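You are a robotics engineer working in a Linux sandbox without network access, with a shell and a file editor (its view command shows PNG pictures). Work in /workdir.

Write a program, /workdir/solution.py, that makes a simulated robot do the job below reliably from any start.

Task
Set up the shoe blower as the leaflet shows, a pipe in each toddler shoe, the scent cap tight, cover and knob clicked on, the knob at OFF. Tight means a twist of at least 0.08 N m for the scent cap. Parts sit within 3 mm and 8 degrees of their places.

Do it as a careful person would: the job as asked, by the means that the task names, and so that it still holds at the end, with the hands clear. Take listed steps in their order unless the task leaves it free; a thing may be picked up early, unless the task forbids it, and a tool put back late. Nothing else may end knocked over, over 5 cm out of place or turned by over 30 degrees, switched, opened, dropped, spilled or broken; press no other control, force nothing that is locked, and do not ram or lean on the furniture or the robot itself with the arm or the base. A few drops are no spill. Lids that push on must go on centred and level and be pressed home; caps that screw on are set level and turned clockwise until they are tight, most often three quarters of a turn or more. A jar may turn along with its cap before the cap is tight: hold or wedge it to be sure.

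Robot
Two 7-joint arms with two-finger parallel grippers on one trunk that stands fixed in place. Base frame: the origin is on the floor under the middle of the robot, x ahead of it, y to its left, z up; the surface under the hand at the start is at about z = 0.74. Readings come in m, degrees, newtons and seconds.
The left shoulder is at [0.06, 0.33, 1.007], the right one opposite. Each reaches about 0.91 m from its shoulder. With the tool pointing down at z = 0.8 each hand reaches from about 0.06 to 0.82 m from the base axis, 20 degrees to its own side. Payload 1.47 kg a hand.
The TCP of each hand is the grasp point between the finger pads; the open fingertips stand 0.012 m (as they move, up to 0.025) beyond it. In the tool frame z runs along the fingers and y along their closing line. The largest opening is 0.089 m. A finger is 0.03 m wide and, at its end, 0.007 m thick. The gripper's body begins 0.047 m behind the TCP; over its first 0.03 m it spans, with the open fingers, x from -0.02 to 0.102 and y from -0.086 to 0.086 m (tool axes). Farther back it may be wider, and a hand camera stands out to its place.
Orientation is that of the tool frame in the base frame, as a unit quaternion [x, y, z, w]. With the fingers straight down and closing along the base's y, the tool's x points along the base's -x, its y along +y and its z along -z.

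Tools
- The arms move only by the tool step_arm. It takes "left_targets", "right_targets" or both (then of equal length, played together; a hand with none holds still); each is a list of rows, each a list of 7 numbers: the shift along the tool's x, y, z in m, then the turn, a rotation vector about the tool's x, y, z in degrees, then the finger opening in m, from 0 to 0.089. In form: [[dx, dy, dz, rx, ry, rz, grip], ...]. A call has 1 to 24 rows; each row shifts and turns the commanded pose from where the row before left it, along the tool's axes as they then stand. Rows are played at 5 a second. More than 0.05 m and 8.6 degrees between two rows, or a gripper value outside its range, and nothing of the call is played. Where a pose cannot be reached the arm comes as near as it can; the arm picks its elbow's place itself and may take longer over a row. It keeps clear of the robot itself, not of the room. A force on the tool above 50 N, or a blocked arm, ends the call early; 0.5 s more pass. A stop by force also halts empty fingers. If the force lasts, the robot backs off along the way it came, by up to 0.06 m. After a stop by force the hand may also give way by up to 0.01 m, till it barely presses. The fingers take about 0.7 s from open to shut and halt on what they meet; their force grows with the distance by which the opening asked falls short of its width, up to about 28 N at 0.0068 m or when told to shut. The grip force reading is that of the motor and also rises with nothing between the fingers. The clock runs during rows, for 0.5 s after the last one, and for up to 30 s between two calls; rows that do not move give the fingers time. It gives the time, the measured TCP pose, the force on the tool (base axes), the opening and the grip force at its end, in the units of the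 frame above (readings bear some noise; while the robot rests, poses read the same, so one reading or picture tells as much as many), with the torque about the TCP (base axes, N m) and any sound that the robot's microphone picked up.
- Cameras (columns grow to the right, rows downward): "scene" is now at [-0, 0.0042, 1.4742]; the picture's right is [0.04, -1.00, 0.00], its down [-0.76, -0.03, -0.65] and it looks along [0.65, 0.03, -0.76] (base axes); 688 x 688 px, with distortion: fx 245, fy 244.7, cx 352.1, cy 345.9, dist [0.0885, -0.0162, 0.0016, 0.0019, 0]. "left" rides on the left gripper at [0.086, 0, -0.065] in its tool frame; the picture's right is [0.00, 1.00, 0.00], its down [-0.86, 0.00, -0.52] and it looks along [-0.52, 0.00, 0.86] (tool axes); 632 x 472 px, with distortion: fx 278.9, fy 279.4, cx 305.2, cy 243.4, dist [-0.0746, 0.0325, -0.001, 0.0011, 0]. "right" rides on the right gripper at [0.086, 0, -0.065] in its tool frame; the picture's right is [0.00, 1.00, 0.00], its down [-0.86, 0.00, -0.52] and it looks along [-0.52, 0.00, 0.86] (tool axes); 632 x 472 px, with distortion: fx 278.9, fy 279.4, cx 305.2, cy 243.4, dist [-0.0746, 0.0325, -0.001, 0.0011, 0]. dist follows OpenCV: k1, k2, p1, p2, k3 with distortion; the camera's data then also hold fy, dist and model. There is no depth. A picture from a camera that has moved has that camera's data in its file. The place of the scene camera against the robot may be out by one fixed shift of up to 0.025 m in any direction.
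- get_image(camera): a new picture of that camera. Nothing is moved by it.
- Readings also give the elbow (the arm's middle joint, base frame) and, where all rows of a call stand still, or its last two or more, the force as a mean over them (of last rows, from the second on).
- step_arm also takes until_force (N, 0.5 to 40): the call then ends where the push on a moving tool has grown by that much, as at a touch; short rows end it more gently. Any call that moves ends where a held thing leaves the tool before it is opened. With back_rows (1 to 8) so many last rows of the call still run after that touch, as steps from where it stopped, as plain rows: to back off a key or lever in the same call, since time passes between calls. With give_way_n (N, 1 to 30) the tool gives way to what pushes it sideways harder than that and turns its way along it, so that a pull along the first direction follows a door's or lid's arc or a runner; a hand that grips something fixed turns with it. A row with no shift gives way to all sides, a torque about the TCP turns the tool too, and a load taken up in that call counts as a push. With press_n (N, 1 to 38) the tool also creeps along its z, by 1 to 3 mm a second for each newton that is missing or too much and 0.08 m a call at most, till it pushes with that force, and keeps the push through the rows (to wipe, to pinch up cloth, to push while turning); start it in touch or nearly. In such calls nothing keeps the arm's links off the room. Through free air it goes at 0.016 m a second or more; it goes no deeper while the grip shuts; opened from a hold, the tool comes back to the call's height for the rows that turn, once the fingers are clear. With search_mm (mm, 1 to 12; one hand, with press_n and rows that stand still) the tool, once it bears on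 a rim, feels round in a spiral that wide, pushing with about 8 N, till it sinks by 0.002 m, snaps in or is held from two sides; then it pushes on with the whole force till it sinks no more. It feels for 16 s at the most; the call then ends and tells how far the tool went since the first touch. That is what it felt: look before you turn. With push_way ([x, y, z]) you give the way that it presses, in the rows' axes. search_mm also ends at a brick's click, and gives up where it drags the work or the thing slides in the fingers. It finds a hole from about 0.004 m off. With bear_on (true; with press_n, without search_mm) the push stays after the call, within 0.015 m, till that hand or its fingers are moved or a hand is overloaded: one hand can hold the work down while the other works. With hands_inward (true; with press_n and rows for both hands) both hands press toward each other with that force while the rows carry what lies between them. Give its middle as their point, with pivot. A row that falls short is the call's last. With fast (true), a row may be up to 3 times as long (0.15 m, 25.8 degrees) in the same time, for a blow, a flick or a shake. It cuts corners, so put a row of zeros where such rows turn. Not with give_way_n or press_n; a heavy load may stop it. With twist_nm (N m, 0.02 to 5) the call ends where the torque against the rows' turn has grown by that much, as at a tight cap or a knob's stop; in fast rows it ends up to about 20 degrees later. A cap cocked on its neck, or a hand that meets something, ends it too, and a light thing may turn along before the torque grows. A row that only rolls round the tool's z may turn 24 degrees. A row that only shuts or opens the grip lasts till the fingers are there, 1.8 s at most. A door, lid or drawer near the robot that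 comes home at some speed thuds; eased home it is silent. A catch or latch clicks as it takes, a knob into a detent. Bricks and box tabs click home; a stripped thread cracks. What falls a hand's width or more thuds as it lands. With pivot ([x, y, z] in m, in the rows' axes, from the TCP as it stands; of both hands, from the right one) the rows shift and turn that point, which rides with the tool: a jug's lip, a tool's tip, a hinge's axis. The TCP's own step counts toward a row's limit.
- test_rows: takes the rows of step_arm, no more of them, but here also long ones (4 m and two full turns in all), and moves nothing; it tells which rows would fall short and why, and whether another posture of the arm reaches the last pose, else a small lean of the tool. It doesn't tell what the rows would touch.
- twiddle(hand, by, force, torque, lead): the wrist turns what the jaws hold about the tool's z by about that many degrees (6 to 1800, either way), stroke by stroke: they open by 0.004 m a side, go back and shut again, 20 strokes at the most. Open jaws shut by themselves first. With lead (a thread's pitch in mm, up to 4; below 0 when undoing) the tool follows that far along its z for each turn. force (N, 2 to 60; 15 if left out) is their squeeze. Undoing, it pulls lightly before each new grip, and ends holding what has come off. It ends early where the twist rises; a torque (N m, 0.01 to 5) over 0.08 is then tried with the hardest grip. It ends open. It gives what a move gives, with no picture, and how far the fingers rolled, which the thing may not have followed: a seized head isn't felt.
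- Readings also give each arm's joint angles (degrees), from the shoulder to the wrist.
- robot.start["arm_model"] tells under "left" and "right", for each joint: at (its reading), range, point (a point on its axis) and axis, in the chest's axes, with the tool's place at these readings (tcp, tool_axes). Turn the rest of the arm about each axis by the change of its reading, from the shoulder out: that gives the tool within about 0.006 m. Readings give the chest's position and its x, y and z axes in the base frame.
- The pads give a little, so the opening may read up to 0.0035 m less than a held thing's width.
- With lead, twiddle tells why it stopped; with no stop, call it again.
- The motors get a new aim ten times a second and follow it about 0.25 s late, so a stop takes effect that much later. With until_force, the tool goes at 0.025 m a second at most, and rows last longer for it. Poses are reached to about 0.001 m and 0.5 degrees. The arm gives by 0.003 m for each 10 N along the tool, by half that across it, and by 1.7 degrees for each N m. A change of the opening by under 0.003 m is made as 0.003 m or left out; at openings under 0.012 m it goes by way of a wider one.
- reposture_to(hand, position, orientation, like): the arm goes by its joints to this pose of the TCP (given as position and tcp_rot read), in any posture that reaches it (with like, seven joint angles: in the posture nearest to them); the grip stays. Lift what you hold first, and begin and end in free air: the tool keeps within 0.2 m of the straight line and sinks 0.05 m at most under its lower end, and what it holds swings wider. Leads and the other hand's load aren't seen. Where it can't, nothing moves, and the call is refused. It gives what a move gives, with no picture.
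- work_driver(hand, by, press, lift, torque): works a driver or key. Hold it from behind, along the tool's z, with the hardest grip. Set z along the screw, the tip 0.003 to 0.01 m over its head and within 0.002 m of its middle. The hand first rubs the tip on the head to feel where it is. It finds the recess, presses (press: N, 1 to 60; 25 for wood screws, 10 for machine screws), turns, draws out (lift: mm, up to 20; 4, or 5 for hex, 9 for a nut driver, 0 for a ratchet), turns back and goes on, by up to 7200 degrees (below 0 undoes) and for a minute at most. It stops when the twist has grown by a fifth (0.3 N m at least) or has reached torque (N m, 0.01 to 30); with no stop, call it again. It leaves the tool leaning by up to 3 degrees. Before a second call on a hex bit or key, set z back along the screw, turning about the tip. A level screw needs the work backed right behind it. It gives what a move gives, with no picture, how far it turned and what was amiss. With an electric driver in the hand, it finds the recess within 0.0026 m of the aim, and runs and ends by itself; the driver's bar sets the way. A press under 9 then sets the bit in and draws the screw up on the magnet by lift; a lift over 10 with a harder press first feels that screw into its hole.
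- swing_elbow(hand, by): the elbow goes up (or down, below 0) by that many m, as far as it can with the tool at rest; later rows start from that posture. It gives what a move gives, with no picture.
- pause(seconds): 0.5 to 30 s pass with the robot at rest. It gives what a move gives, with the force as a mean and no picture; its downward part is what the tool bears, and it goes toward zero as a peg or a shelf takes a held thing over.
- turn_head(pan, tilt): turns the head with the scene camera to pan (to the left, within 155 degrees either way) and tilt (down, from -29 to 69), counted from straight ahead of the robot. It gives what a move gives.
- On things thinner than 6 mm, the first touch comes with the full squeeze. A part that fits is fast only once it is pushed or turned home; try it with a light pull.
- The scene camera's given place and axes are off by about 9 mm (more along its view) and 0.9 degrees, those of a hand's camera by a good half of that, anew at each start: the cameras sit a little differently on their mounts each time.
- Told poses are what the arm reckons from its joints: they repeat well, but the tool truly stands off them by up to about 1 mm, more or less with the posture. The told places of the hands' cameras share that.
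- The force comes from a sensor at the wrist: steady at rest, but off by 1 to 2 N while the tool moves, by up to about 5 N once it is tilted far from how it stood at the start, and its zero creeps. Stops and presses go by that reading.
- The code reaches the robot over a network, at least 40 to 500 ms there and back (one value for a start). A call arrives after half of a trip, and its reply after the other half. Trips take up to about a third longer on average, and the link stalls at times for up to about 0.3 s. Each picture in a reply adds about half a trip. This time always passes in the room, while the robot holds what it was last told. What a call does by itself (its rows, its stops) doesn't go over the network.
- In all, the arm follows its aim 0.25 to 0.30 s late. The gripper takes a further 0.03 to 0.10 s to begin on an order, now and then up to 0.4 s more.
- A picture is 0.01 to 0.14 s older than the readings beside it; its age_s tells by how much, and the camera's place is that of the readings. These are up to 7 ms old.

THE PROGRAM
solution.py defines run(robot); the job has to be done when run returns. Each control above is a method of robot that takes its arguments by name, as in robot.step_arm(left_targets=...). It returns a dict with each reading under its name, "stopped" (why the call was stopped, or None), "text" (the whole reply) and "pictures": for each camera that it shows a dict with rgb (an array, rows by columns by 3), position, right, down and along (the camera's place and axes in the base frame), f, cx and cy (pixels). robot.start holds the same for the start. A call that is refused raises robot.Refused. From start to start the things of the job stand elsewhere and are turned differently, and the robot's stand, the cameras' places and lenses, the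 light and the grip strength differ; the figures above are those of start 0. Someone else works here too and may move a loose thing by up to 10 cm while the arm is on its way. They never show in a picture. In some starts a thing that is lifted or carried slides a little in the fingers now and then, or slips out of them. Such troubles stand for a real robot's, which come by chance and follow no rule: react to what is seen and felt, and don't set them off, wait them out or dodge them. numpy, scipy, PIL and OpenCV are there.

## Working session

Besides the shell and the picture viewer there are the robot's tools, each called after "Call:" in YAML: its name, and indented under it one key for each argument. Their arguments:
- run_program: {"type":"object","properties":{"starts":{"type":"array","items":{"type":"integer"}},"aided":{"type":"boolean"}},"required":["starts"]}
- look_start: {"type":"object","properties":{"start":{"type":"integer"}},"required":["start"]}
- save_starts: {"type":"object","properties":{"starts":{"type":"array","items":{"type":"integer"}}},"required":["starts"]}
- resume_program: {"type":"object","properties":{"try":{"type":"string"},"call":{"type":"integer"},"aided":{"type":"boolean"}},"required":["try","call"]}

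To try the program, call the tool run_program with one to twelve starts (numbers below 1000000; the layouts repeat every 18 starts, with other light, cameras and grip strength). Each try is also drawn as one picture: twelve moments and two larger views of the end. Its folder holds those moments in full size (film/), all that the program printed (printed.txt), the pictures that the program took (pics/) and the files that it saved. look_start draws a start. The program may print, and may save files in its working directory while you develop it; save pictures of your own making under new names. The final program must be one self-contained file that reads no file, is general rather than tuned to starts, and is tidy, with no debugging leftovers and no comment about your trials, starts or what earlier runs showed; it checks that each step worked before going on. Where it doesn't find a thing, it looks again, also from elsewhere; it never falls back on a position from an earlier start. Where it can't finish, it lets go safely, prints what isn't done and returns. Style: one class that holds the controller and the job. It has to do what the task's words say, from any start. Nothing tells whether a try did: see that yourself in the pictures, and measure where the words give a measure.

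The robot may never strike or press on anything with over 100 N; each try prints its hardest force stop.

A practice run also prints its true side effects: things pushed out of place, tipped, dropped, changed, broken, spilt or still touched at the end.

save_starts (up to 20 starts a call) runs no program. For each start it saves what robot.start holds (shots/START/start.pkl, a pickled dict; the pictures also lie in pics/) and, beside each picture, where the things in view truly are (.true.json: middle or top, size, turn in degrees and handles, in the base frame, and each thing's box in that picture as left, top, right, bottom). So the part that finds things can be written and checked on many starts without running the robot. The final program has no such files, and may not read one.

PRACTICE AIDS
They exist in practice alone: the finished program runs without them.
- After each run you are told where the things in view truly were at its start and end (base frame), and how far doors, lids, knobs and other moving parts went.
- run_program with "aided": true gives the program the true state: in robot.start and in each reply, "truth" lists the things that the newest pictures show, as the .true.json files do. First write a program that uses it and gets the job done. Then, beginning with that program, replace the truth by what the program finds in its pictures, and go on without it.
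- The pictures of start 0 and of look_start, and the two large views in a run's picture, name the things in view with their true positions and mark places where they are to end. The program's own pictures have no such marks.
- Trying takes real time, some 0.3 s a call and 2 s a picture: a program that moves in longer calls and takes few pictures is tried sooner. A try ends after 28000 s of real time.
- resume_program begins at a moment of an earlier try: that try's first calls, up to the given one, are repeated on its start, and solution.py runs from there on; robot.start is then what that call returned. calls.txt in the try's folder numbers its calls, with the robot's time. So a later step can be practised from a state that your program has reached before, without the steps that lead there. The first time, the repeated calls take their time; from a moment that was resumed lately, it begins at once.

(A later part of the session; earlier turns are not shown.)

Call:
run_program:
  starts: [144,145,146,147,148,149]

```text
start 144: the program ran to its end; ended at 1627 s after 1207 calls; force stops 0; side effects: none; picture: runs/036_start144/film.png
truly, at the start (base frame, m): riser tube middle [0.653, -0.205, 0.773], turned -90.0 degrees; air pipe middle [0.759, -0.205, 0.789], turned -90.0 degrees; riser tube middle [0.653, -0.263, 0.773], turned -90.0 degrees; air pipe middle [0.759, -0.263, 0.789], turned -90.0 degrees; riser tube middle [0.653, -0.321, 0.773], turned -90.0 degrees; air pipe middle [0.759, -0.321, 0.789], turned -90.0 degrees; riser tube middle [0.653, -0.379, 0.773], turned -90.0 degrees; air pipe middle [0.722, -0.451, 0.756], turned 90.0 degrees; air filter middle [0.593, -0.342, 0.77], turned -90.0 degrees; scent cartridge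 middle [0.59, -0.205, 0.769], turned -90.0 degrees; red toddler shoe middle [0.546, 0.399, 0.778], turned -78.0 degrees; red toddler shoe middle [0.724, 0.423, 0.778], turned -84.0 degrees; blue toddler shoe middle [0.634, 0.418, 0.778], turned -85.0 degrees; blue toddler shoe middle [0.828, 0.419, 0.778], turned -79.0 degrees; filter cover middle [0.53, -0.342, 0.762], turned -90.0 degrees; scent cap middle [0.488, -0.173, 0.759], turned -176.0 degrees
truly, at the end (base frame, m): riser tube middle [0.711, 0.219, 0.811], turned -119.0 degrees; air pipe middle [0.669, 0.012, 0.824], turned -89.0 degrees; riser tube middle [0.711, -0.081, 0.811], turned -144.0 degrees; air pipe middle [0.669, 0.123, 0.825], turned -89.0 degrees; riser tube middle [0.711, 0.013, 0.811], turned -65.0 degrees; air pipe middle [0.669, 0.219, 0.824], turned -90.0 degrees; riser tube middle [0.711, 0.123, 0.811], turned -140.0 degrees; air pipe middle [0.669, -0.081, 0.824], turned -91.0 degrees; red toddler shoe middle [0.59, 0.22, 0.776], turned 178.0 degrees; red toddler shoe middle [0.589, 0.123, 0.776], turned -179.0 degrees; blue toddler shoe middle [0.588, -0.083, 0.776], turned -180.0 degrees; blue toddler shoe middle [0.59, 0.013, 0.776], turned -178.0 degrees; filter cover middle [0.774, 0.193, 0.819], turned -89.0 degrees; scent cap middle [0.774, 0.048, 0.816], turned 119.0 degrees; timer knob middle [0.774, -0.072, 0.796], turned -90.0 degrees; folded grey shorts middle [0.424, -0.728, 0.764], turned -89.0 degrees
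The shoe blower is set up.

start 145: the program ran to its end; ended at 1622 s after 1222 calls; force stops 0; side effects: none; picture: runs/036_start145/film.png
truly, at the start (base frame, m): riser tube middle [0.603, -0.205, 0.773], turned -90.0 degrees; air pipe middle [0.709, -0.205, 0.789], turned -90.0 degrees; riser tube middle [0.603, -0.263, 0.773], turned -90.0 degrees; air pipe middle [0.709, -0.263, 0.789], turned -90.0 degrees; riser tube middle [0.598, -0.334, 0.773], turned -160.0 degrees; air pipe middle [0.709, -0.321, 0.789], turned -90.0 degrees; riser tube middle [0.582, -0.383, 0.773], turned 172.0 degrees; air pipe middle [0.709, -0.379, 0.789], turned -90.0 degrees; air filter middle [0.543, -0.342, 0.77], turned -90.0 degrees; scent cartridge middle [0.507, -0.325, 0.769], turned -98.0 degrees; red toddler shoe middle [0.463, 0.403, 0.778], turned 27.0 degrees; red toddler shoe middle [0.697, 0.47, 0.778], turned 89.0 degrees; blue toddler shoe middle [0.594, 0.412, 0.778], turned -94.0 degrees; blue toddler shoe middle [0.816, 0.467, 0.778], turned 59.0 degrees; filter cover middle [0.436, -0.341, 0.76], turned 58.0 degrees; scent cap middle [0.444, -0.231, 0.762], turned -153.0 degrees
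truly, at the end (base frame, m): riser tube middle [0.661, 0.218, 0.811], turned -128.0 degrees; air pipe middle [0.619, -0.082, 0.825], turned -90.0 degrees; riser tube middle [0.661, -0.082, 0.811], turned -165.0 degrees; air pipe middle [0.619, 0.013, 0.825], turned -89.0 degrees; riser tube middle [0.661, 0.013, 0.811], turned -162.0 degrees; air pipe middle [0.619, 0.123, 0.825], turned -89.0 degrees; riser tube middle [0.661, 0.123, 0.811], turned 142.0 degrees; air pipe middle [0.619, 0.217, 0.825], turned -89.0 degrees; red toddler shoe middle [0.538, 0.123, 0.776], turned 180.0 degrees; red toddler shoe middle [0.539, 0.218, 0.776], turned -180.0 degrees; blue toddler shoe middle [0.54, -0.082, 0.776], turned -180.0 degrees; blue toddler shoe middle [0.54, 0.013, 0.776], turned -180.0 degrees; filter cover middle [0.724, 0.193, 0.819], turned 90.0 degrees; scent cap middle [0.724, 0.048, 0.816], turned 130.0 degrees; timer knob middle [0.724, -0.072, 0.796], turned -88.0 degrees; draining board middle [0.638, 0.407, 0.744], turned -91.0 degrees
The shoe blower is set up.

start 146: the program ran to its end; ended at 1893 s after 1176 calls; force stops 0; side effects: none; picture: runs/036_start146/film.png
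truly, at the start (base frame, m): riser tube middle [0.581, -0.184, 0.773], turned -171.0 degrees; air pipe middle [0.709, -0.205, 0.789], turned -90.0 degrees; riser tube middle [0.603, -0.263, 0.773], turned -90.0 degrees; air pipe middle [0.709, -0.263, 0.789], turned -90.0 degrees; riser tube middle [0.603, -0.321, 0.773], turned -90.0 degrees; air pipe middle [0.709, -0.321, 0.789], turned -90.0 degrees; riser tube middle [0.603, -0.379, 0.773], turned -90.0 degrees; air pipe middle [0.666, -0.464, 0.753], turned -85.0 degrees; air filter middle [0.543, -0.342, 0.77], turned -90.0 degrees; scent cartridge middle [0.522, -0.176, 0.769], turned -122.0 degrees; red toddler shoe middle [0.445, 0.408, 0.778], turned 2.0 degrees; red toddler shoe middle [0.664, 0.418, 0.778], turned 89.0 degrees; blue toddler shoe middle [0.585, 0.41, 0.778], turned -93.0 degrees; blue toddler shoe middle [0.796, 0.415, 0.778], turned 88.0 degrees; filter cover middle [0.318, -0.359, 0.754], turned 34.0 degrees; scent cap middle [0.46, -0.27, 0.763], turned 180.0 degrees
truly, at the end (base frame, m): riser tube middle [0.661, 0.218, 0.811], turned 116.0 degrees; air pipe middle [0.619, 0.012, 0.825], turned -88.0 degrees; riser tube middle [0.661, -0.082, 0.811], turned 74.0 degrees; air pipe middle [0.619, 0.123, 0.824], turned -90.0 degrees; riser tube middle [0.661, 0.013, 0.811], turned -70.0 degrees; air pipe middle [0.619, 0.218, 0.824], turned -91.0 degrees; riser tube middle [0.661, 0.123, 0.811], turned -60.0 degrees; air pipe middle [0.619, -0.082, 0.825], turned -90.0 degrees; red toddler shoe middle [0.539, 0.123, 0.776], turned -180.0 degrees; red toddler shoe middle [0.539, 0.218, 0.776], turned 180.0 degrees; blue toddler shoe middle [0.539, -0.082, 0.776], turned 180.0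 degrees; blue toddler shoe middle [0.539, 0.012, 0.776], turned 180.0 degrees; filter cover middle [0.724, 0.193, 0.819], turned 90.0 degrees; scent cap middle [0.724, 0.048, 0.816], turned 93.0 degrees; timer knob middle [0.724, -0.072, 0.796], turned -87.0 degrees; draining board middle [0.63, 0.406, 0.744], turned -90.0 degrees
riser: it isn't where it was
pipe: it has moved
The shoe blower is set up.

start 147: the program ran to its end; ended at 2303 s after 1574 calls; force stops 0; side effects: none; picture: runs/036_start147/film.png
truly, at the start (base frame, m): riser tube middle [0.603, -0.105, 0.773], turned -90.0 degrees; air pipe middle [0.709, -0.105, 0.789], turned -90.0 degrees; riser tube middle [0.603, -0.163, 0.773], turned -90.0 degrees; air pipe middle [0.709, -0.163, 0.789], turned -90.0 degrees; riser tube middle [0.603, -0.221, 0.773], turned -90.0 degrees; air pipe middle [0.709, -0.221, 0.789], turned -90.0 degrees; riser tube middle [0.603, -0.279, 0.773], turned -90.0 degrees; air pipe middle [0.709, -0.279, 0.789], turned -90.0 degrees; air filter middle [0.543, -0.242, 0.77], turned -90.0 degrees; scent cartridge middle [0.521, -0.055, 0.756], turned 5.0 degrees; red toddler shoe middle [0.457, 0.513, 0.778], turned -36.0 degrees; red toddler shoe middle [0.686, 0.527, 0.778], turned -86.0 degrees; blue toddler shoe middle [0.595, 0.525, 0.778], turned -87.0 degrees; blue toddler shoe middle [0.823, 0.587, 0.777], turned -55.0 degrees; filter cover middle [0.423, -0.232, 0.754], turned 92.0 degrees; scent cap middle [0.438, -0.141, 0.76], turned 125.0 degrees
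truly, at the end (base frame, m): riser tube middle [0.661, 0.318, 0.811], turned -121.0 degrees; air pipe middle [0.618, 0.318, 0.824], turned -91.0 degrees; riser tube middle [0.661, 0.223, 0.811], turned -171.0 degrees; air pipe middle [0.619, 0.113, 0.825], turned -89.0 degrees; riser tube middle [0.661, 0.113, 0.811], turned -69.0 degrees; air pipe middle [0.619, 0.017, 0.825], turned -89.0 degrees; riser tube middle [0.661, 0.018, 0.811], turned -72.0 degrees; air pipe middle [0.619, 0.222, 0.825], turned -88.0 degrees; red toddler shoe middle [0.539, 0.223, 0.776], turned -180.0 degrees; red toddler shoe middle [0.54, 0.318, 0.776], turned -180.0 degrees; blue toddler shoe middle [0.539, 0.018, 0.776], turned 180.0 degrees; blue toddler shoe middle [0.538, 0.114, 0.776], turned -180.0 degrees; filter cover middle [0.724, 0.293, 0.819], turned -90.0 degrees; scent cap middle [0.724, 0.148, 0.816], turned 22.0 degrees; timer knob middle [0.724, 0.028, 0.796], turned -89.0 degrees; folded grey shorts middle [0.374, -0.628, 0.764], turned -89.0 degrees
riser: it isn't where it was
riser: it isn't where it was
The shoe blower is set up.

start 148: the program ran to its end; ended at 1830 s after 1099 calls; force stops 0; side effects: none; picture: runs/036_start148/film.png
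truly, at the start (base frame, m): riser tube middle [0.603, -0.105, 0.773], turned -90.0 degrees; air pipe middle [0.709, -0.105, 0.789], turned -90.0 degrees; riser tube middle [0.603, -0.163, 0.773], turned -90.0 degrees; air pipe middle [0.709, -0.163, 0.789], turned -90.0 degrees; riser tube middle [0.603, -0.221, 0.773], turned -90.0 degrees; air pipe middle [0.709, -0.221, 0.789], turned -90.0 degrees; riser tube middle [0.603, -0.279, 0.773], turned -90.0 degrees; air pipe middle [0.709, -0.279, 0.789], turned -90.0 degrees; air filter middle [0.543, -0.242, 0.77], turned -90.0 degrees; scent cartridge middle [0.54, -0.105, 0.769], turned -90.0 degrees; red toddler shoe middle [0.503, 0.504, 0.778], turned -87.0 degrees; red toddler shoe middle [0.683, 0.501, 0.778], turned -93.0 degrees; blue toddler shoe middle [0.593, 0.51, 0.778], turned -94.0 degrees; blue toddler shoe middle [0.775, 0.597, 0.778], turned 98.0 degrees; filter cover middle [0.399, -0.227, 0.754], turned 3.0 degrees; scent cap middle [0.483, -0.121, 0.763], turned 162.0 degrees
truly, at the end (base frame, m): riser tube middle [0.661, 0.318, 0.811], turned -134.0 degrees; air pipe middle [0.619, 0.318, 0.825], turned -90.0 degrees; riser tube middle [0.661, 0.223, 0.811], turned -162.0 degrees; air pipe middle [0.619, 0.113, 0.824], turned -90.0 degrees; riser tube middle [0.661, 0.113, 0.811], turned -88.0 degrees; air pipe middle [0.619, 0.017, 0.825], turned -89.0 degrees; riser tube middle [0.661, 0.018, 0.811], turned -73.0 degrees; air pipe middle [0.619, 0.224, 0.825], turned -91.0 degrees; red toddler shoe middle [0.539, 0.318, 0.776], turned -180.0 degrees; red toddler shoe middle [0.539, 0.223, 0.776], turned 179.0 degrees; blue toddler shoe middle [0.539, 0.018, 0.776], turned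 -180.0 degrees; blue toddler shoe middle [0.539, 0.113, 0.776], turned 180.0 degrees; filter cover middle [0.724, 0.293, 0.819], turned -90.0 degrees; scent cap middle [0.724, 0.148, 0.816], turned 43.0 degrees; timer knob middle [0.724, 0.028, 0.796], turned -91.0 degrees; folded grey shorts middle [0.374, -0.628, 0.764], turned -89.0 degrees
blue shoe: it can't be put down as it is held
The shoe blower is set up.

start 149: the program ran to its end; ended at 1244 s after 688 calls; force stops 0; side effects: none; picture: runs/036_start149/film.png
truly, at the start (base frame, m): riser tube middle [0.603, -0.155, 0.773], turned -90.0 degrees; air pipe middle [0.709, -0.155, 0.789], turned -90.0 degrees; riser tube middle [0.603, -0.213, 0.773], turned -90.0 degrees; air pipe middle [0.709, -0.213, 0.789], turned -90.0 degrees; riser tube middle [0.603, -0.271, 0.773], turned -90.0 degrees; air pipe middle [0.709, -0.271, 0.789], turned -90.0 degrees; riser tube middle [0.603, -0.329, 0.773], turned -90.0 degrees; air pipe middle [0.709, -0.329, 0.789], turned -90.0 degrees; air filter middle [0.543, -0.292, 0.77], turned -90.0 degrees; scent cartridge middle [0.54, -0.155, 0.769], turned -90.0 degrees; red toddler shoe middle [0.474, 0.441, 0.778], turned -80.0 degrees; red toddler shoe middle [0.637, 0.544, 0.778], turned 100.0 degrees; blue toddler shoe middle [0.563, 0.458, 0.778], turned -87.0 degrees; blue toddler shoe middle [0.742, 0.477, 0.778], turned -79.0 degrees; filter cover middle [0.285, -0.228, 0.754], turned -150.0 degrees; scent cap middle [0.439, -0.202, 0.76], turned -51.0 degrees
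truly, at the end (base frame, m): riser tube middle [0.603, -0.155, 0.773], turned -90.0 degrees; air pipe middle [0.709, -0.155, 0.789], turned -90.0 degrees; riser tube middle [0.603, -0.213, 0.773], turned -90.0 degrees; air pipe middle [0.709, -0.213, 0.789], turned -90.0 degrees; riser tube middle [0.603, -0.271, 0.773], turned -90.0 degrees; air pipe middle [0.709, -0.271, 0.789], turned -90.0 degrees; riser tube middle [0.603, -0.329, 0.773], turned -90.0 degrees; air pipe middle [0.709, -0.329, 0.789], turned -90.0 degrees; red toddler shoe middle [0.474, 0.441, 0.778], turned -80.0 degrees; red toddler shoe middle [0.637, 0.544, 0.778], turned 100.0 degrees; blue toddler shoe middle [0.563, 0.458, 0.778], turned -87.0 degrees; blue toddler shoe middle [0.742, 0.477, 0.778], turned -79.0 degrees; filter cover middle [0.724, 0.243, 0.819], turned 90.0 degrees; scent cap middle [0.724, 0.098, 0.816], turned -119.0 degrees; timer knob middle [0.724, -0.022, 0.796], turned -90.0 degrees; folded grey shorts middle [0.374, -0.678, 0.764], turned -89.0 degrees
cover: it isn't where it was
Stopped: a cover wasn't found
Not done: cover, riser, riser, riser, riser, red shoe, blue shoe, red shoe, blue shoe, pipe, pipe, pipe, pipe
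```

```bash
cd /workdir; cat runs/036_start149/printed.txt; ls runs/036_start149/pics | wc -l; ls runs/036_start149/pics | tail -60; sed -n 1452,1702p solution.py
```

```text
cover: it isn't where it was
Stopped: a cover wasn't found
Not done: cover, riser, riser, riser, riser, red shoe, blue shoe, red shoe, blue shoe, pipe, pipe, pipe, pipe
306
648_left.json
648_left.png
652_left.json
652_left.png
655_left.json
655_left.png
658_left.json
658_left.png
661_left.json
661_left.png
664_left.json
664_left.png
669_right.json
669_right.png
672_right.json
672_right.png
675_right.json
675_right.png
678_right.json
678_right.png
681_right.json
681_right.png
684_right.json
684_right.png
687_right.json
687_right.png
690_right.json
690_right.png
693_right.json
693_right.png
698_left.json
698_left.png
701_left.json
701_left.png
704_left.json
704_left.png
708_left.json
708_left.png
712_right.json
712_right.png
715_right.json
715_right.png
718_right.json
718_right.png
721_right.json
721_right.png
725_right.json
725_right.png
728_right.json
728_right.png
731_right.json
731_right.png
734_right.json
734_right.png
737_right.json
737_right.png
740_right.json
740_right.png
743_right.json
743_right.png
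        return borne and (x < 0.11 or abs(y) > 0.225)

    def rested(self, kind, pose):
        on_mat = np.all(np.abs((inverse(self.blower.pose) @ pose)[:2, 3] + (0.12, 0)) < (0.1, 0.215))
        return pose if kind is PIPE else rested(kind, pose, [TABLE + MAT] if on_mat else SUPPORTS)

    def search(self, kind, near):
        """Looks until all things of a kind are known: first around a point, then all over the table, and all that twice."""
        near = np.r_[near[:2], TABLE]
        spots = apply(self.blower.pose, lattice((-0.32, -0.1, 0.12), np.arange(-0.5, 0.5, 0.23), [0]))
        spots = sorted(spots, key=lambda spot: np.linalg.norm(spot - near))
        for spot, looks in 2 * ((near, 6), *((spot, 3) for spot in spots)):
            for _ in range(looks):
                if len(self.all_of(kind)) == kind.count:
                    return
                view = self.look(spot + 0.02 * UP, self.views, 0.29)
                self.views = self.views[-9:] + [view] * (view is not None)
                if sum(shows(view, spot) for view in self.views) > 2:
                    self.find_seated(kind)
                    self.find(kind, [spot], np.array([0.2, 0.2, 0]), 0.12)
        if len(self.all_of(kind)) < kind.count:
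            raise RuntimeError(f"a {kind.name} wasn't found")

    def forget(self, thing):
        """Drops a thing from the known ones, so that it will be sought anew."""
        self.things, self.views, self.last_seen[thing.kind.name] = self.others(thing), [], thing.pose[:3, 3]
        self.unseat(thing)

    def lose(self, thing, trouble):
        self.forget(thing)
        raise RuntimeError(trouble)

    def unseat(self, thing, but=None):
        for seat in self.seats:
            if seat.part is thing and seat is not but:
                seat.part, seat.done = None, False

    def relocate(self, thing, views, guesses):
        """Fits a thing anew; one that the pictures don't bear out is lost."""
        score, thing.pose = best_fit(thing.kind.mesh, views, self.screens(thing), guesses)
        if score < 0.75 * thing.kind.least:
            self.lose(thing, "it isn't where it was")
        if thing.kind is KNOB:
            thing.pose = turned_to_marks(KNOB, thing.pose, views)

    def is_gone(self, thing, view):
        """Whether a picture ought to show a thing well, and doesn't."""
        mesh, screens = thing.kind.mesh, self.screens(thing)
        return (shows(view, apply(thing.pose, thing.kind.hull).mean(0))
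                and outline(view, mesh, thing.pose, screens).weight.sum() > 150
                and best_fit(mesh, [view], screens, [(thing.pose, RESTING, FINE)])[0] < 0.45 * thing.kind.least)

    def check_neighbours(self, part, view):
        """Makes sure that the loose things around a part haven't moved, for they might now stand in the way.

        A thing that was missed and then found in the same place is merely hard to see, and isn't doubted again.
        """
        gone = [thing for thing in self.loose(part) if gap(thing.pose, part.pose)[0] < 0.2
                and all(gap(thing.pose, pose)[0] > 0.01 for pose in self.missed) and self.is_gone(thing, view)]
        for thing in gone:
            self.missed.append(thing.pose)
            self.forget(thing)
        if gone:
            raise RuntimeError(f"a {gone[0].kind.name} near it has moved")

    def examine(self, part, place, views):
        """Sees from two sides how a part has come to rest at a place."""
        point = apply(part.pose, part.kind.mesh.skin).mean(0)
        while len(views) < 2:
            views.append(self.look(point, views, 0.2))
            if views[-1] is None:
                raise RuntimeError("it can't be seen")
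        if place.kind or place.depth:
            seen = self.blower_near(point, views)
            if np.linalg.norm((apply(seen @ inverse(self.blower.pose), point[None])[0] - point)[:2]) > 2.5 * MM:
                self.move_blower(seen)
            for view in views:
                self.anchor(view, point)
        guesses = [(part.pose, LOOSE, FINE), (part.pose, LOOSE, WIDE)]
        if part.kind is not PIPE and place.depth:
            guesses = [(shift(0, 0, part.pose[2, 3] - place.pose[2, 3]) @ place.pose, GUIDED, WIDE[2:]),
                       *seated_guesses(place), *guesses]
        elif part.kind is not PIPE:
            guesses = [*[(self.rested(part.kind, part.pose), SLID, blurs) for blurs in (WIDE[2:], WIDE)], *guesses]
        self.relocate(part, views, guesses)
        if not place.depth:
            part.pose = self.rested(part.kind, part.pose)

    # ------------------------------------------------------------ carrying

    def stations(self, thing):
        """Poses in which a part can be set down for a new grasp; a toppled shoe is set so that it tips back on its sole."""
        scene, front = self.scene(thing), apply(self.blower.pose, np.array([[-0.3, 0.0, 0.0]]))[0] * (1, 0, 1)
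        spots = front + lattice((0, -0.04, -0.08), np.arange(-0.2, 0.21, 0.04), [0])
        room = np.minimum(scene.tree.query(spots)[0], np.linalg.norm(thing.kind.hull, axis=1).max() / 2 + 0.05)
        spot = shift(spots[np.argmax(room - 0.1 * np.linalg.norm(spots - front, axis=1))])
        stations = [make_place(spot @ stance) for stance in (TIPPED if is_toppled(thing) else thing.kind.stances)]
        if thing.kind is PIPE and all(seat.done for seat in self.seats if seat.kind is not PIPE):
            stations += [make_place(seat.pose @ spin(2, turn), seat.depth)
                         for seat in self.seats if seat.kind is PIPE and not seat.done for turn in (0, 45, -45, 90, -90)]
        skin = thing.kind.mesh.skin[::4]
        skin = skin[skin[:, 0] < -0.03] if thing.kind is PIPE else skin
        return [station for station in stations
                if scene.tree.query(apply(station.pose, skin), distance_upper_bound=0.01)[0].min() > 3 * MM]

    def free_ground(self, thing):
        return [station for station in self.stations(thing) if not station.depth]

    def route(self, seat, part, *ignored):
        """The first carry of a part toward a seat; the cover may also be laid on leaning away from the leaflet."""
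        lean = shift(0, 0, -0.0145) @ spin(1, -3.5) @ shift(0, 0, 0.0145)
        goals = [seat] + [Record(**{**vars(seat), "pose": seat.pose @ lean, "flaw": 1.0})] * (seat.kind is COVER)
        goals, stations = (self.stations(part), []) if is_toppled(part) else (goals, self.stations(part))
        return first_carry(part, goals, stations, self.scene(part, *ignored))

    def spare(self, kind):
        return [thing for thing in self.all_of(kind) if not any(seat.done and seat.part is thing for seat in self.seats)]

    def loose(self, but):
        return [thing for kind in PARTS for thing in self.spare(kind) if thing is not but]

    def movable(self, but):
        """The things that may be taken out of the way: loose ones, and seated pipes, which lift off."""
        return self.loose(but) + [seat.part for seat in self.seats if seat.done and seat.kind is PIPE]

    def plan(self, seat):
        """The next carry for a seat: that of its part, unless something has to be taken out of the way first."""
        parts = [seat.part] if seat.part else self.spare(seat.kind)
        carry = min((self.route(seat, part) for part in parts), key=lambda carry: carry.cost)
        seat.part = carry.thing
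        if not np.isfinite(carry.cost):
            return self.clearing(seat)
        way_in = [Record(kind=seat.kind, pose=shift(0, 0, height) @ seat.pose)
                  for height in ([0.0] if is_slide(seat, carry) else [0.0, HOVER])]
        return self.removal([thing for thing in self.movable(seat.part)
                             if any(sunk_into(thing.kind, thing.pose, part) > 0.02 for part in way_in)]) or carry

    def removal(self, things):
        """A carry that takes one of these things to free ground, or None."""
        carries = (first_carry(thing, self.free_ground(thing), [], self.scene(thing))
                   for thing in things if self.free_ground(thing))
        return next((carry for carry in carries if np.isfinite(carry.cost)), None)

    def clearing(self, seat):
        """A carry that makes room for the fingers around a seat's part."""
        part = seat.part
        near = sorted(self.movable(part),
                      key=lambda thing: thing.kind.tree.query((inverse(thing.pose) @ part.pose)[:3, 3])[0])[:5]
        for group in [[thing] for thing in near] + [near[:count] for count in range(2, 6)]:
            carry = np.isfinite(self.route(seat, part, *group).cost) and self.removal(group[::-1])
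            if carry:
                return carry
        self.lose(part, "no grasp brings it to its place")

    def reach_for(self, carry):
        """Brings the open fingers round a part, fitting it anew on the way."""
        hand, thing, grasp = carry.hand, carry.thing, carry.grasp
        thing.pose, views = carry.start, []
        self.travel(hand, thing.pose @ grasp.pose @ shift(0, 0, -STAND_OFF))
        self.set_grip(hand, grasp.opening)
        for back in (STAND_OFF, 0.035):
            self.settle(hand, thing.pose @ grasp.pose @ shift(0, 0, -back))
            views.append(self.snap(hand))
            self.relocate(thing, views, [(carry.start, RESTING, FINE), (carry.start, SLID, WIDE)])
            distance, angle = gap(thing.pose, carry.start)
            if distance > 5 * MM or angle > 10:
                self.lose(thing, "it has moved")
        self.check_neighbours(thing, views[0])
        self.views, aim, idle = [], thing.pose @ grasp.pose, self.force(hand)
        self.settle(hand, aim @ shift(0, 0, -0.035))
        if self.glide(hand, aim, 4 * MM, until_force=4):
            self.ease(hand, idle)
            if gap(self.tool(hand), aim)[0] > 4 * MM:
                self.withdraw(hand)
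                self.lose(thing, "the fingers met something")
        carry.edges = imprint(self.snap(hand), thing.kind.mesh, thing.pose, self.screens(thing))

    def take(self, carry):
        """Shuts the fingers on a part."""
        hand, thing, grasp = carry.hand, carry.thing, carry.grasp
        self.set_grip(hand, 0.0)
        self.stay(hand, 1)
        if abs(self.state[hand + "_gripper_width"] - grasp.width + MM) > 3.5 * MM + 0.1 * grasp.width:
            self.set_grip(hand, grasp.opening)
            self.withdraw(hand)
            self.lose(thing, "the fingers didn't close on it as they should")
        hold = inverse(self.tool(hand)) @ thing.pose
        self.load = Record(hand=hand, thing=thing, grasp=grasp,
                           edges=squeezed(carry.edges, hold[1, :3], thing.kind.give), hold=hold, start=thing.pose)

    def lift(self):
        """Lifts the held part; a pipe that stands in a riser is set straight first, and has to leave the riser behind."""
        load = self.load
        seat = next((seat for seat in self.seats
                     if seat.kind is PIPE is load.thing.kind and gap(seat.pose, load.start)[0] < 0.012), None)
        if seat:
            self.glide(load.hand, seat.pose @ spin(2, yaw_of(inverse(seat.pose) @ load.start)) @ inverse(load.hold))
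        self.glide(load.hand, shift(0, 0, 0.025) @ self.tool(load.hand), 6 * MM)
        self.glide(load.hand, shift(0, 0, 0.035) @ self.tool(load.hand))
        if seat and self.beneath(seat)[0].done:
            self.check_riser(self.beneath(seat)[0])

    def beneath(self, seat):
        """The seats of the riser and of the shoe that go with a pipe's seat."""
        return [other for other in self.seats
                if seat.kind is PIPE is not other.kind and other.local[1, 3] == seat.local[1, 3]]

    def check_riser(self, seat):
        """Makes sure that a riser stands on its spigot; the held pipe is moved aside if the first look leaves doubt."""
        load, first = self.load, self.tool(self.load.hand)
        for aside in (0.0, 0.035, -0.035):
            if aside:
                self.travel(load.hand, first @ shift(-0.02, aside, 0))
            view = self.snap(load.hand)
            load.thing.pose = view.tool @ load.hold
            if best_fit(RISER.mesh, [view], self.screens(seat.part), [(seat.pose, RESTING, FINE)])[0] > 0.8 * RISER.least:
                return
        self.lose(seat.part, "its riser has come off the spigot")

    def take_aim(self, place, end):
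        """Sees how the part lies in the fingers, and returns the tool's pose that brings it to an end pose."""
        load = self.load
        view = self.snap(load.hand)
        load.thing.pose = held_fit(load.edges, view, view.tool @ load.hold)
        load.hold = inverse(view.tool) @ load.thing.pose
        change = self.anchor(view, place.pose[:3, 3]) if place.kind or place.depth else np.eye(4)
        return inverse(change) @ end @ inverse(load.hold)

    def easiest_end(self, places):
        """The place, and the part's pose there, that suits the present hold best."""
        load = self.load
        ends = np.array([place.pose for place in places])[:, None] @ load.thing.kind.twins
        effort = efforts(np.concatenate(ends) @ inverse(load.hold), load.grasp.opening, self.scene(), hands=[load.hand])[0]
        if not np.isfinite(effort.min()):
            raise RuntimeError("it can't be put down as it is held")
        place, twin = np.unravel_index(effort.argmin(), ends.shape[:2])
        return places[place], ends[place, twin]

    def hover(self, place, end):
        """Brings the held part just above a place, and returns the tool's pose that puts it there."""
        load = self.load
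        for _ in range(3):
            planned = end @ inverse(load.hold)
            self.travel(load.hand, shift(0, 0, HOVER) @ planned)
            aim = planned
            for height in (HOVER, place.depth + 5 * MM):
                self.settle(load.hand, shift(0, 0, height) @ aim)
                aim = self.take_aim(place, end)
                distance, angle = gap(end @ inverse(load.hold), planned)
                if distance > 4 * MM or angle > 5:
                    break
```

View /workdir/runs/036_start149/film.png

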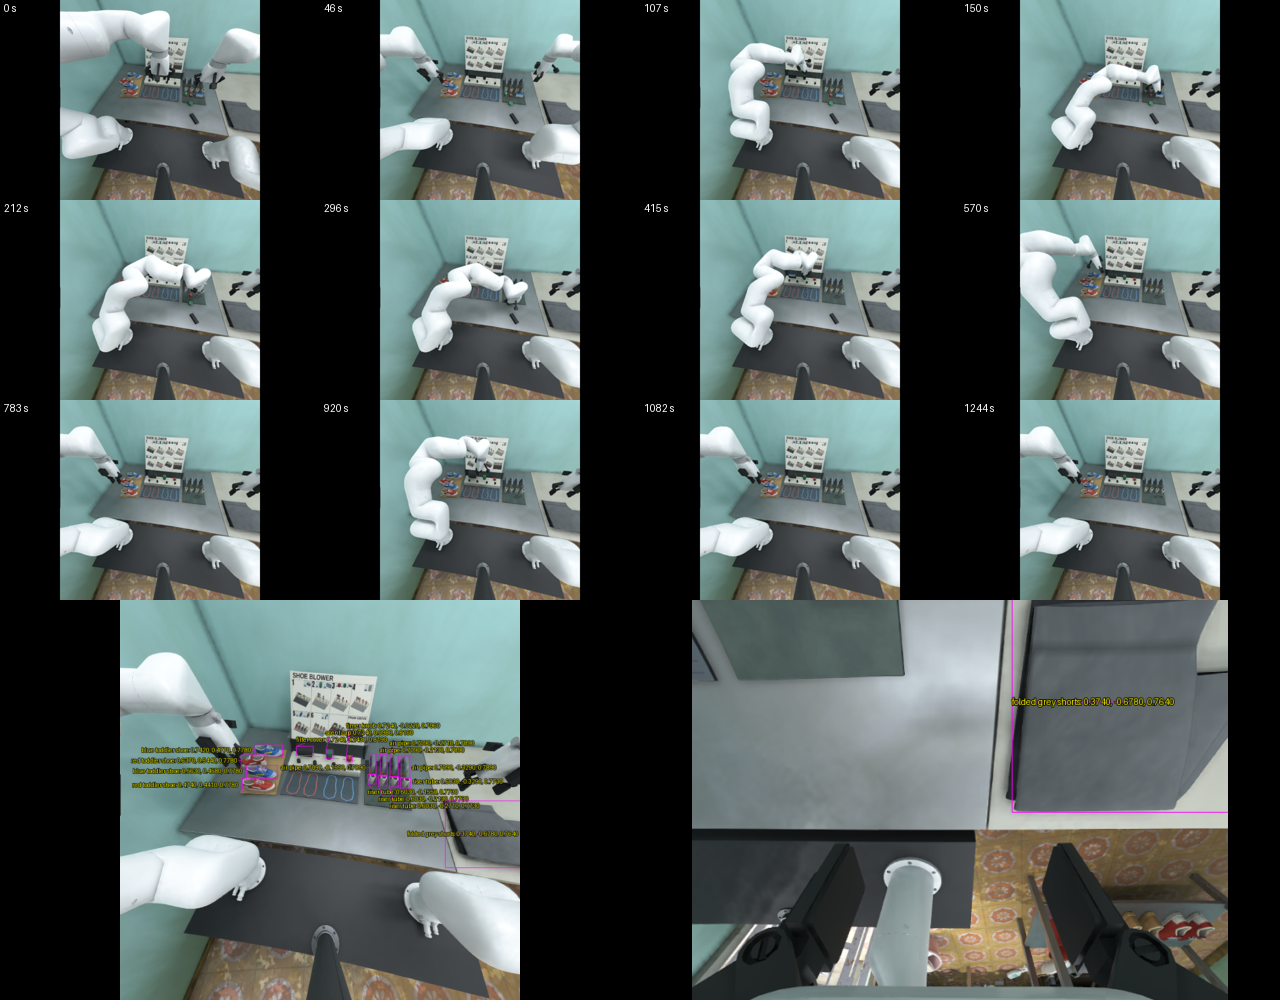

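```bash
cd /workdir && cat dev/pk.py dev/cn.py dev/res.py dev/t1.py; ls runs/036_start149/pics/*.png | xargs -n1 basename | tr '\n' ' '; echo; sed -n 300,420p runs/036_start149/calls.txt | cut -c1-140
```

```text
# pk.py RUNDIR n1 n2 ... : montage of the pictures with these call numbers (rotated upright)
import sys,glob
from PIL import Image, ImageDraw
d=sys.argv[1]; fs={int(f.split('/')[-1].split('_')[0]):f for f in glob.glob('/workdir/runs/%s/pics/*.png'%d)}
ks=[min(fs,key=lambda k:abs(k-int(a))) for a in sys.argv[2:]]; W,H=(632,472) if len(ks)<=4 else (421,315); cols=2 if len(ks)<=4 else 4
out=Image.new('RGB',(W*cols,H*-(-len(ks)//cols)))
for n,k in enumerate(ks):
    im=Image.open(fs[k]).convert('RGB').rotate(180).resize((W,H),Image.LANCZOS); ImageDraw.Draw(im).text((3,3),fs[k].split('/')[-1],fill=(255,255,0)); out.paste(im,(n%cols*W,n//cols*H))
out.save('/workdir/v/a.png')
# cn.py RUNDIR picnumber... : call numbers of these pictures
import sys,glob
d='/workdir/runs/'+sys.argv[1]; ns=sorted(int(f.split('/')[-1].split('_')[0]) for f in glob.glob(d+'/pics/*.png')); ns=[n for n in ns if n]
cs=[l.split()[0] for l in open(d+'/calls.txt') if 'get_image' in l]; print(len(ns),len(cs),[cs[ns.index(int(a))] for a in sys.argv[2:]])
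# res.py RUNDIR 'preset list' : prints a dev prelude that takes the calibration from that run's survey
exec(open('/workdir/dev/r2.py').read().split("if __name__=='__main__':\n    d=")[0])
d='/workdir/runs/'+sys.argv[1]; C={h:calib(d,h) for h in HANDS}
print('PRESET =',sys.argv[2]); print('CAL =',{h:(C[h][0].tolist(),list(map(float,C[h][1]))) for h in HANDS}); print('POSE = np.array(%s)'%blend(C['left'][2],C['right'][2],.5).tolist())
print('''
def _find(s):
    for h in HANDS: s.errors[h], s.white[h] = np.array(CAL[h][0]), CAL[h][1]; s.grip[h] = None
    s.blower = Record(kind=BLOWER, pose=POSE); s.things.append(s.blower); s.move_blower(POSE)
    if "BEFORE" in globals(): BEFORE(s)
    for h in HANDS: s.set_grip(h, 0.05)
def _survey(s):
    for kind in PARTS:
        if len(s.all_of(kind)) < kind.count: s.search(kind, apply(POSE, np.array([NEAR.get(kind.name, (0, -.13, 0))]))[0])
Dbg.find_blower, Dbg.survey, NEAR = _find, _survey, {}
''')
# offline examine on saved pictures: t1.py RUN
exec(open('/workdir/dev/o.py').read().split("if __name__")[0])
import re
def fake(v):
    j=ShoeBlowerJob.__new__(ShoeBlowerJob); j.things=v.things; j.blower=v.things[0]; j.seats=leaflet_order(); j.load=None; j.views=[]; j.last_seen={}
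    j.move_blower(j.blower.pose); return j
if __name__=='__main__':
  for r in sys.argv[1:]:
    L=open(rundir(r)+'/log.txt').read().split('\n')
    for a,b in zip(L,L[1:]):
        m=re.search(r'fit exam p(\d+)',a); k=re.search(r'HOME ([a-z ]+) ',b)
        if not m or not k: continue
        n=int(m[1]); vs=[pic(r,n-1),pic(r,n)]; v=vs[1]; j=fake(v); kind=KIND[k[1].strip()]
        pairs=[(gap(s.pose,t.pose)[0],i,ii) for i,s in enumerate(j.seats) if s.kind is kind for ii,t in enumerate(j.things) if t.kind is kind and shows(v,t.pose[:3,3])]
        if kind.count>1: pairs=[(np.linalg.norm(project(v,j.things[ii].pose[:3,3])[0]-v.centre)+1e3*d,i,ii) for d,i,ii in pairs]
        _,i,ii=min(pairs); seat,part=j.seats[i],j.things[ii]; b0=j.blower.pose
        try: j.examine(part,seat,vs); e=''
        except RuntimeError as x: e=str(x)
        d=Record(robot=Record(truth=v.truth)); mf=j.misfit(seat,part)
        print(r,n,kind.name,'%.2f g%d'%tuple(LAST),'mis %.1f %.1f %.1f'%(mf[0]*1e3,mf[1]*1e3,mf[2]),Dbg.err(d,kind,part.pose),'B',V((j.blower.pose-b0)[:3,3]*1e3) if j.blower.pose is not b0 else '',e)
000_left.png 000_right.png 000_scene.png 005_left.png 009_left.png 012_left.png 016_left.png 021_right.png 025_right.png 028_right.png 032_right.png 040_left.png 045_left.png 053_left.png 067_left.png 072_left.png 095_left.png 099_left.png 104_left.png 110_left.png 114_left.png 129_left.png 133_left.png 150_left.png 156_left.png 164_left.png 168_left.png 175_left.png 186_left.png 191_left.png 210_left.png 213_left.png 219_left.png 225_left.png 232_left.png 244_left.png 250_left.png 267_left.png 272_left.png 278_left.png 283_left.png 286_left.png 351_left.png 354_left.png 361_left.png 365_left.png 369_left.png 379_left.png 384_left.png 400_left.png 404_left.png 408_left.png 411_left.png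 414_left.png 417_left.png 420_left.png 424_left.png 427_left.png 430_left.png 434_left.png 438_left.png 441_left.png 444_left.png 449_right.png 452_right.png 455_right.png 458_right.png 461_right.png 464_right.png 469_left.png 472_left.png 475_left.png 478_left.png 482_left.png 485_left.png 489_left.png 492_left.png 495_left.png 499_right.png 502_right.png 505_right.png 509_right.png 512_right.png 515_right.png 518_right.png 521_right.png 524_right.png 529_left.png 532_left.png 535_left.png 539_left.png 543_right.png 547_right.png 550_right.png 553_right.png 556_right.png 559_right.png 562_right.png 566_right.png 569_right.png 572_right.png 575_right.png 579_left.png 582_left.png 585_left.png 588_left.png 592_left.png 595_left.png 598_left.png 601_left.png 605_left.png 608_left.png 612_left.png 615_left.png 619_right.png 622_right.png 625_right.png 628_right.png 631_right.png 635_right.png 639_left.png 642_left.png 645_left.png 648_left.png 652_left.png 655_left.png 658_left.png 661_left.png 664_left.png 669_right.png 672_right.png 675_right.png 678_right.png 681_right.png 684_right.png 687_right.png 690_right.png 693_right.png 698_left.png 701_left.png 704_left.png 708_left.png 712_right.png 715_right.png 718_right.png 721_right.png 725_right.png 728_right.png 731_right.png 734_right.png 737_right.png 740_right.png 743_right.png 
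300 446.3 s step_arm
301 447.2 s step_arm
302 448.2 s step_arm
303 451.7 s step_arm
304 452.5 s step_arm
305 453.3 s step_arm
306 455.1 s step_arm
307 455.9 s step_arm
308 457.7 s step_arm
309 458.8 s step_arm
310 459.8 s step_arm
311 461.4 s step_arm
312 462.5 s pause
313 462.6 s get_image
314 467.5 s reposture_to
315 468.6 s pause
316 468.8 s get_image
317 475.0 s reposture_to
318 476.1 s step_arm
319 476.9 s step_arm
320 477.7 s step_arm
321 478.6 s step_arm
322 479.6 s pause
323 479.8 s get_image
324 480.9 s step_arm
325 481.7 s step_arm
326 482.9 s pause
327 483.0 s get_image
328 485.6 s step_arm
329 486.7 s pause
330 486.8 s get_image
331 487.9 s step_arm
332 488.8 s step_arm
333 490.4 s step_arm
334 491.4 s step_arm
335 492.4 s step_arm
336 495.2 s reposture_to
337 497.8 s reposture_to
338 498.6 s step_arm
339 499.8 s pause
340 499.9 s get_image
341 501.1 s step_arm
342 501.9 s step_arm
343 502.7 s step_arm
344 503.8 s pause
345 503.9 s get_image
346 505.0 s step_arm
347 507.1 s step_arm
348 508.9 s step_arm
349 510.8 s step_arm
350 512.6 s step_arm
351 514.4 s step_arm
352 516.2 s step_arm
353 518.0 s step_arm
354 518.9 s step_arm
355 519.7 s step_arm
356 520.5 s step_arm
357 521.5 s step_arm
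358 523.0 s step_arm
359 524.1 s pause
360 524.1 s get_image
361 527.3 s reposture_to
362 530.3 s reposture_to
363 531.4 s pause
364 531.5 s get_image
365 539.2 s reposture_to
366 540.3 s pause
367 540.4 s get_image
368 542.5 s reposture_to
369 543.6 s pause
370 543.7 s get_image
371 549.0 s reposture_to
372 550.1 s pause
373 550.1 s get_image
374 554.8 s reposture_to
375 555.9 s pause
376 556.0 s get_image
377 561.4 s reposture_to
378 562.5 s pause
379 562.6 s get_image
380 570.5 s reposture_to
381 571.6 s pause
382 571.7 s get_image
383 576.5 s reposture_to
384 577.6 s pause
385 577.7 s get_image
386 582.1 s reposture_to
387 583.2 s pause
388 583.3 s get_image
389 589.6 s reposture_to
390 592.4 s reposture_to
391 593.5 s pause
392 593.6 s get_image
393 602.6 s reposture_to
394 603.7 s pause
395 603.8 s get_image
396 613.8 s reposture_to
397 614.9 s pause
398 615.0 s get_image
399 623.8 s reposture_to
400 624.9 s pause
401 625.0 s get_image
402 631.5 s reposture_to
403 635.6 s reposture_to
404 636.7 s pause
405 636.9 s get_image
406 640.9 s reposture_to
407 642.0 s pause
408 642.1 s get_image
409 645.9 s reposture_to
410 647.0 s pause
411 647.1 s get_image
412 652.1 s reposture_to
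413 653.2 s pause
414 653.3 s get_image
415 658.2 s reposture_to
416 659.3 s pause
417 659.4 s get_image
418 667.9 s reposture_to
419 669.0 s pause
420 669.1 s get_image
```

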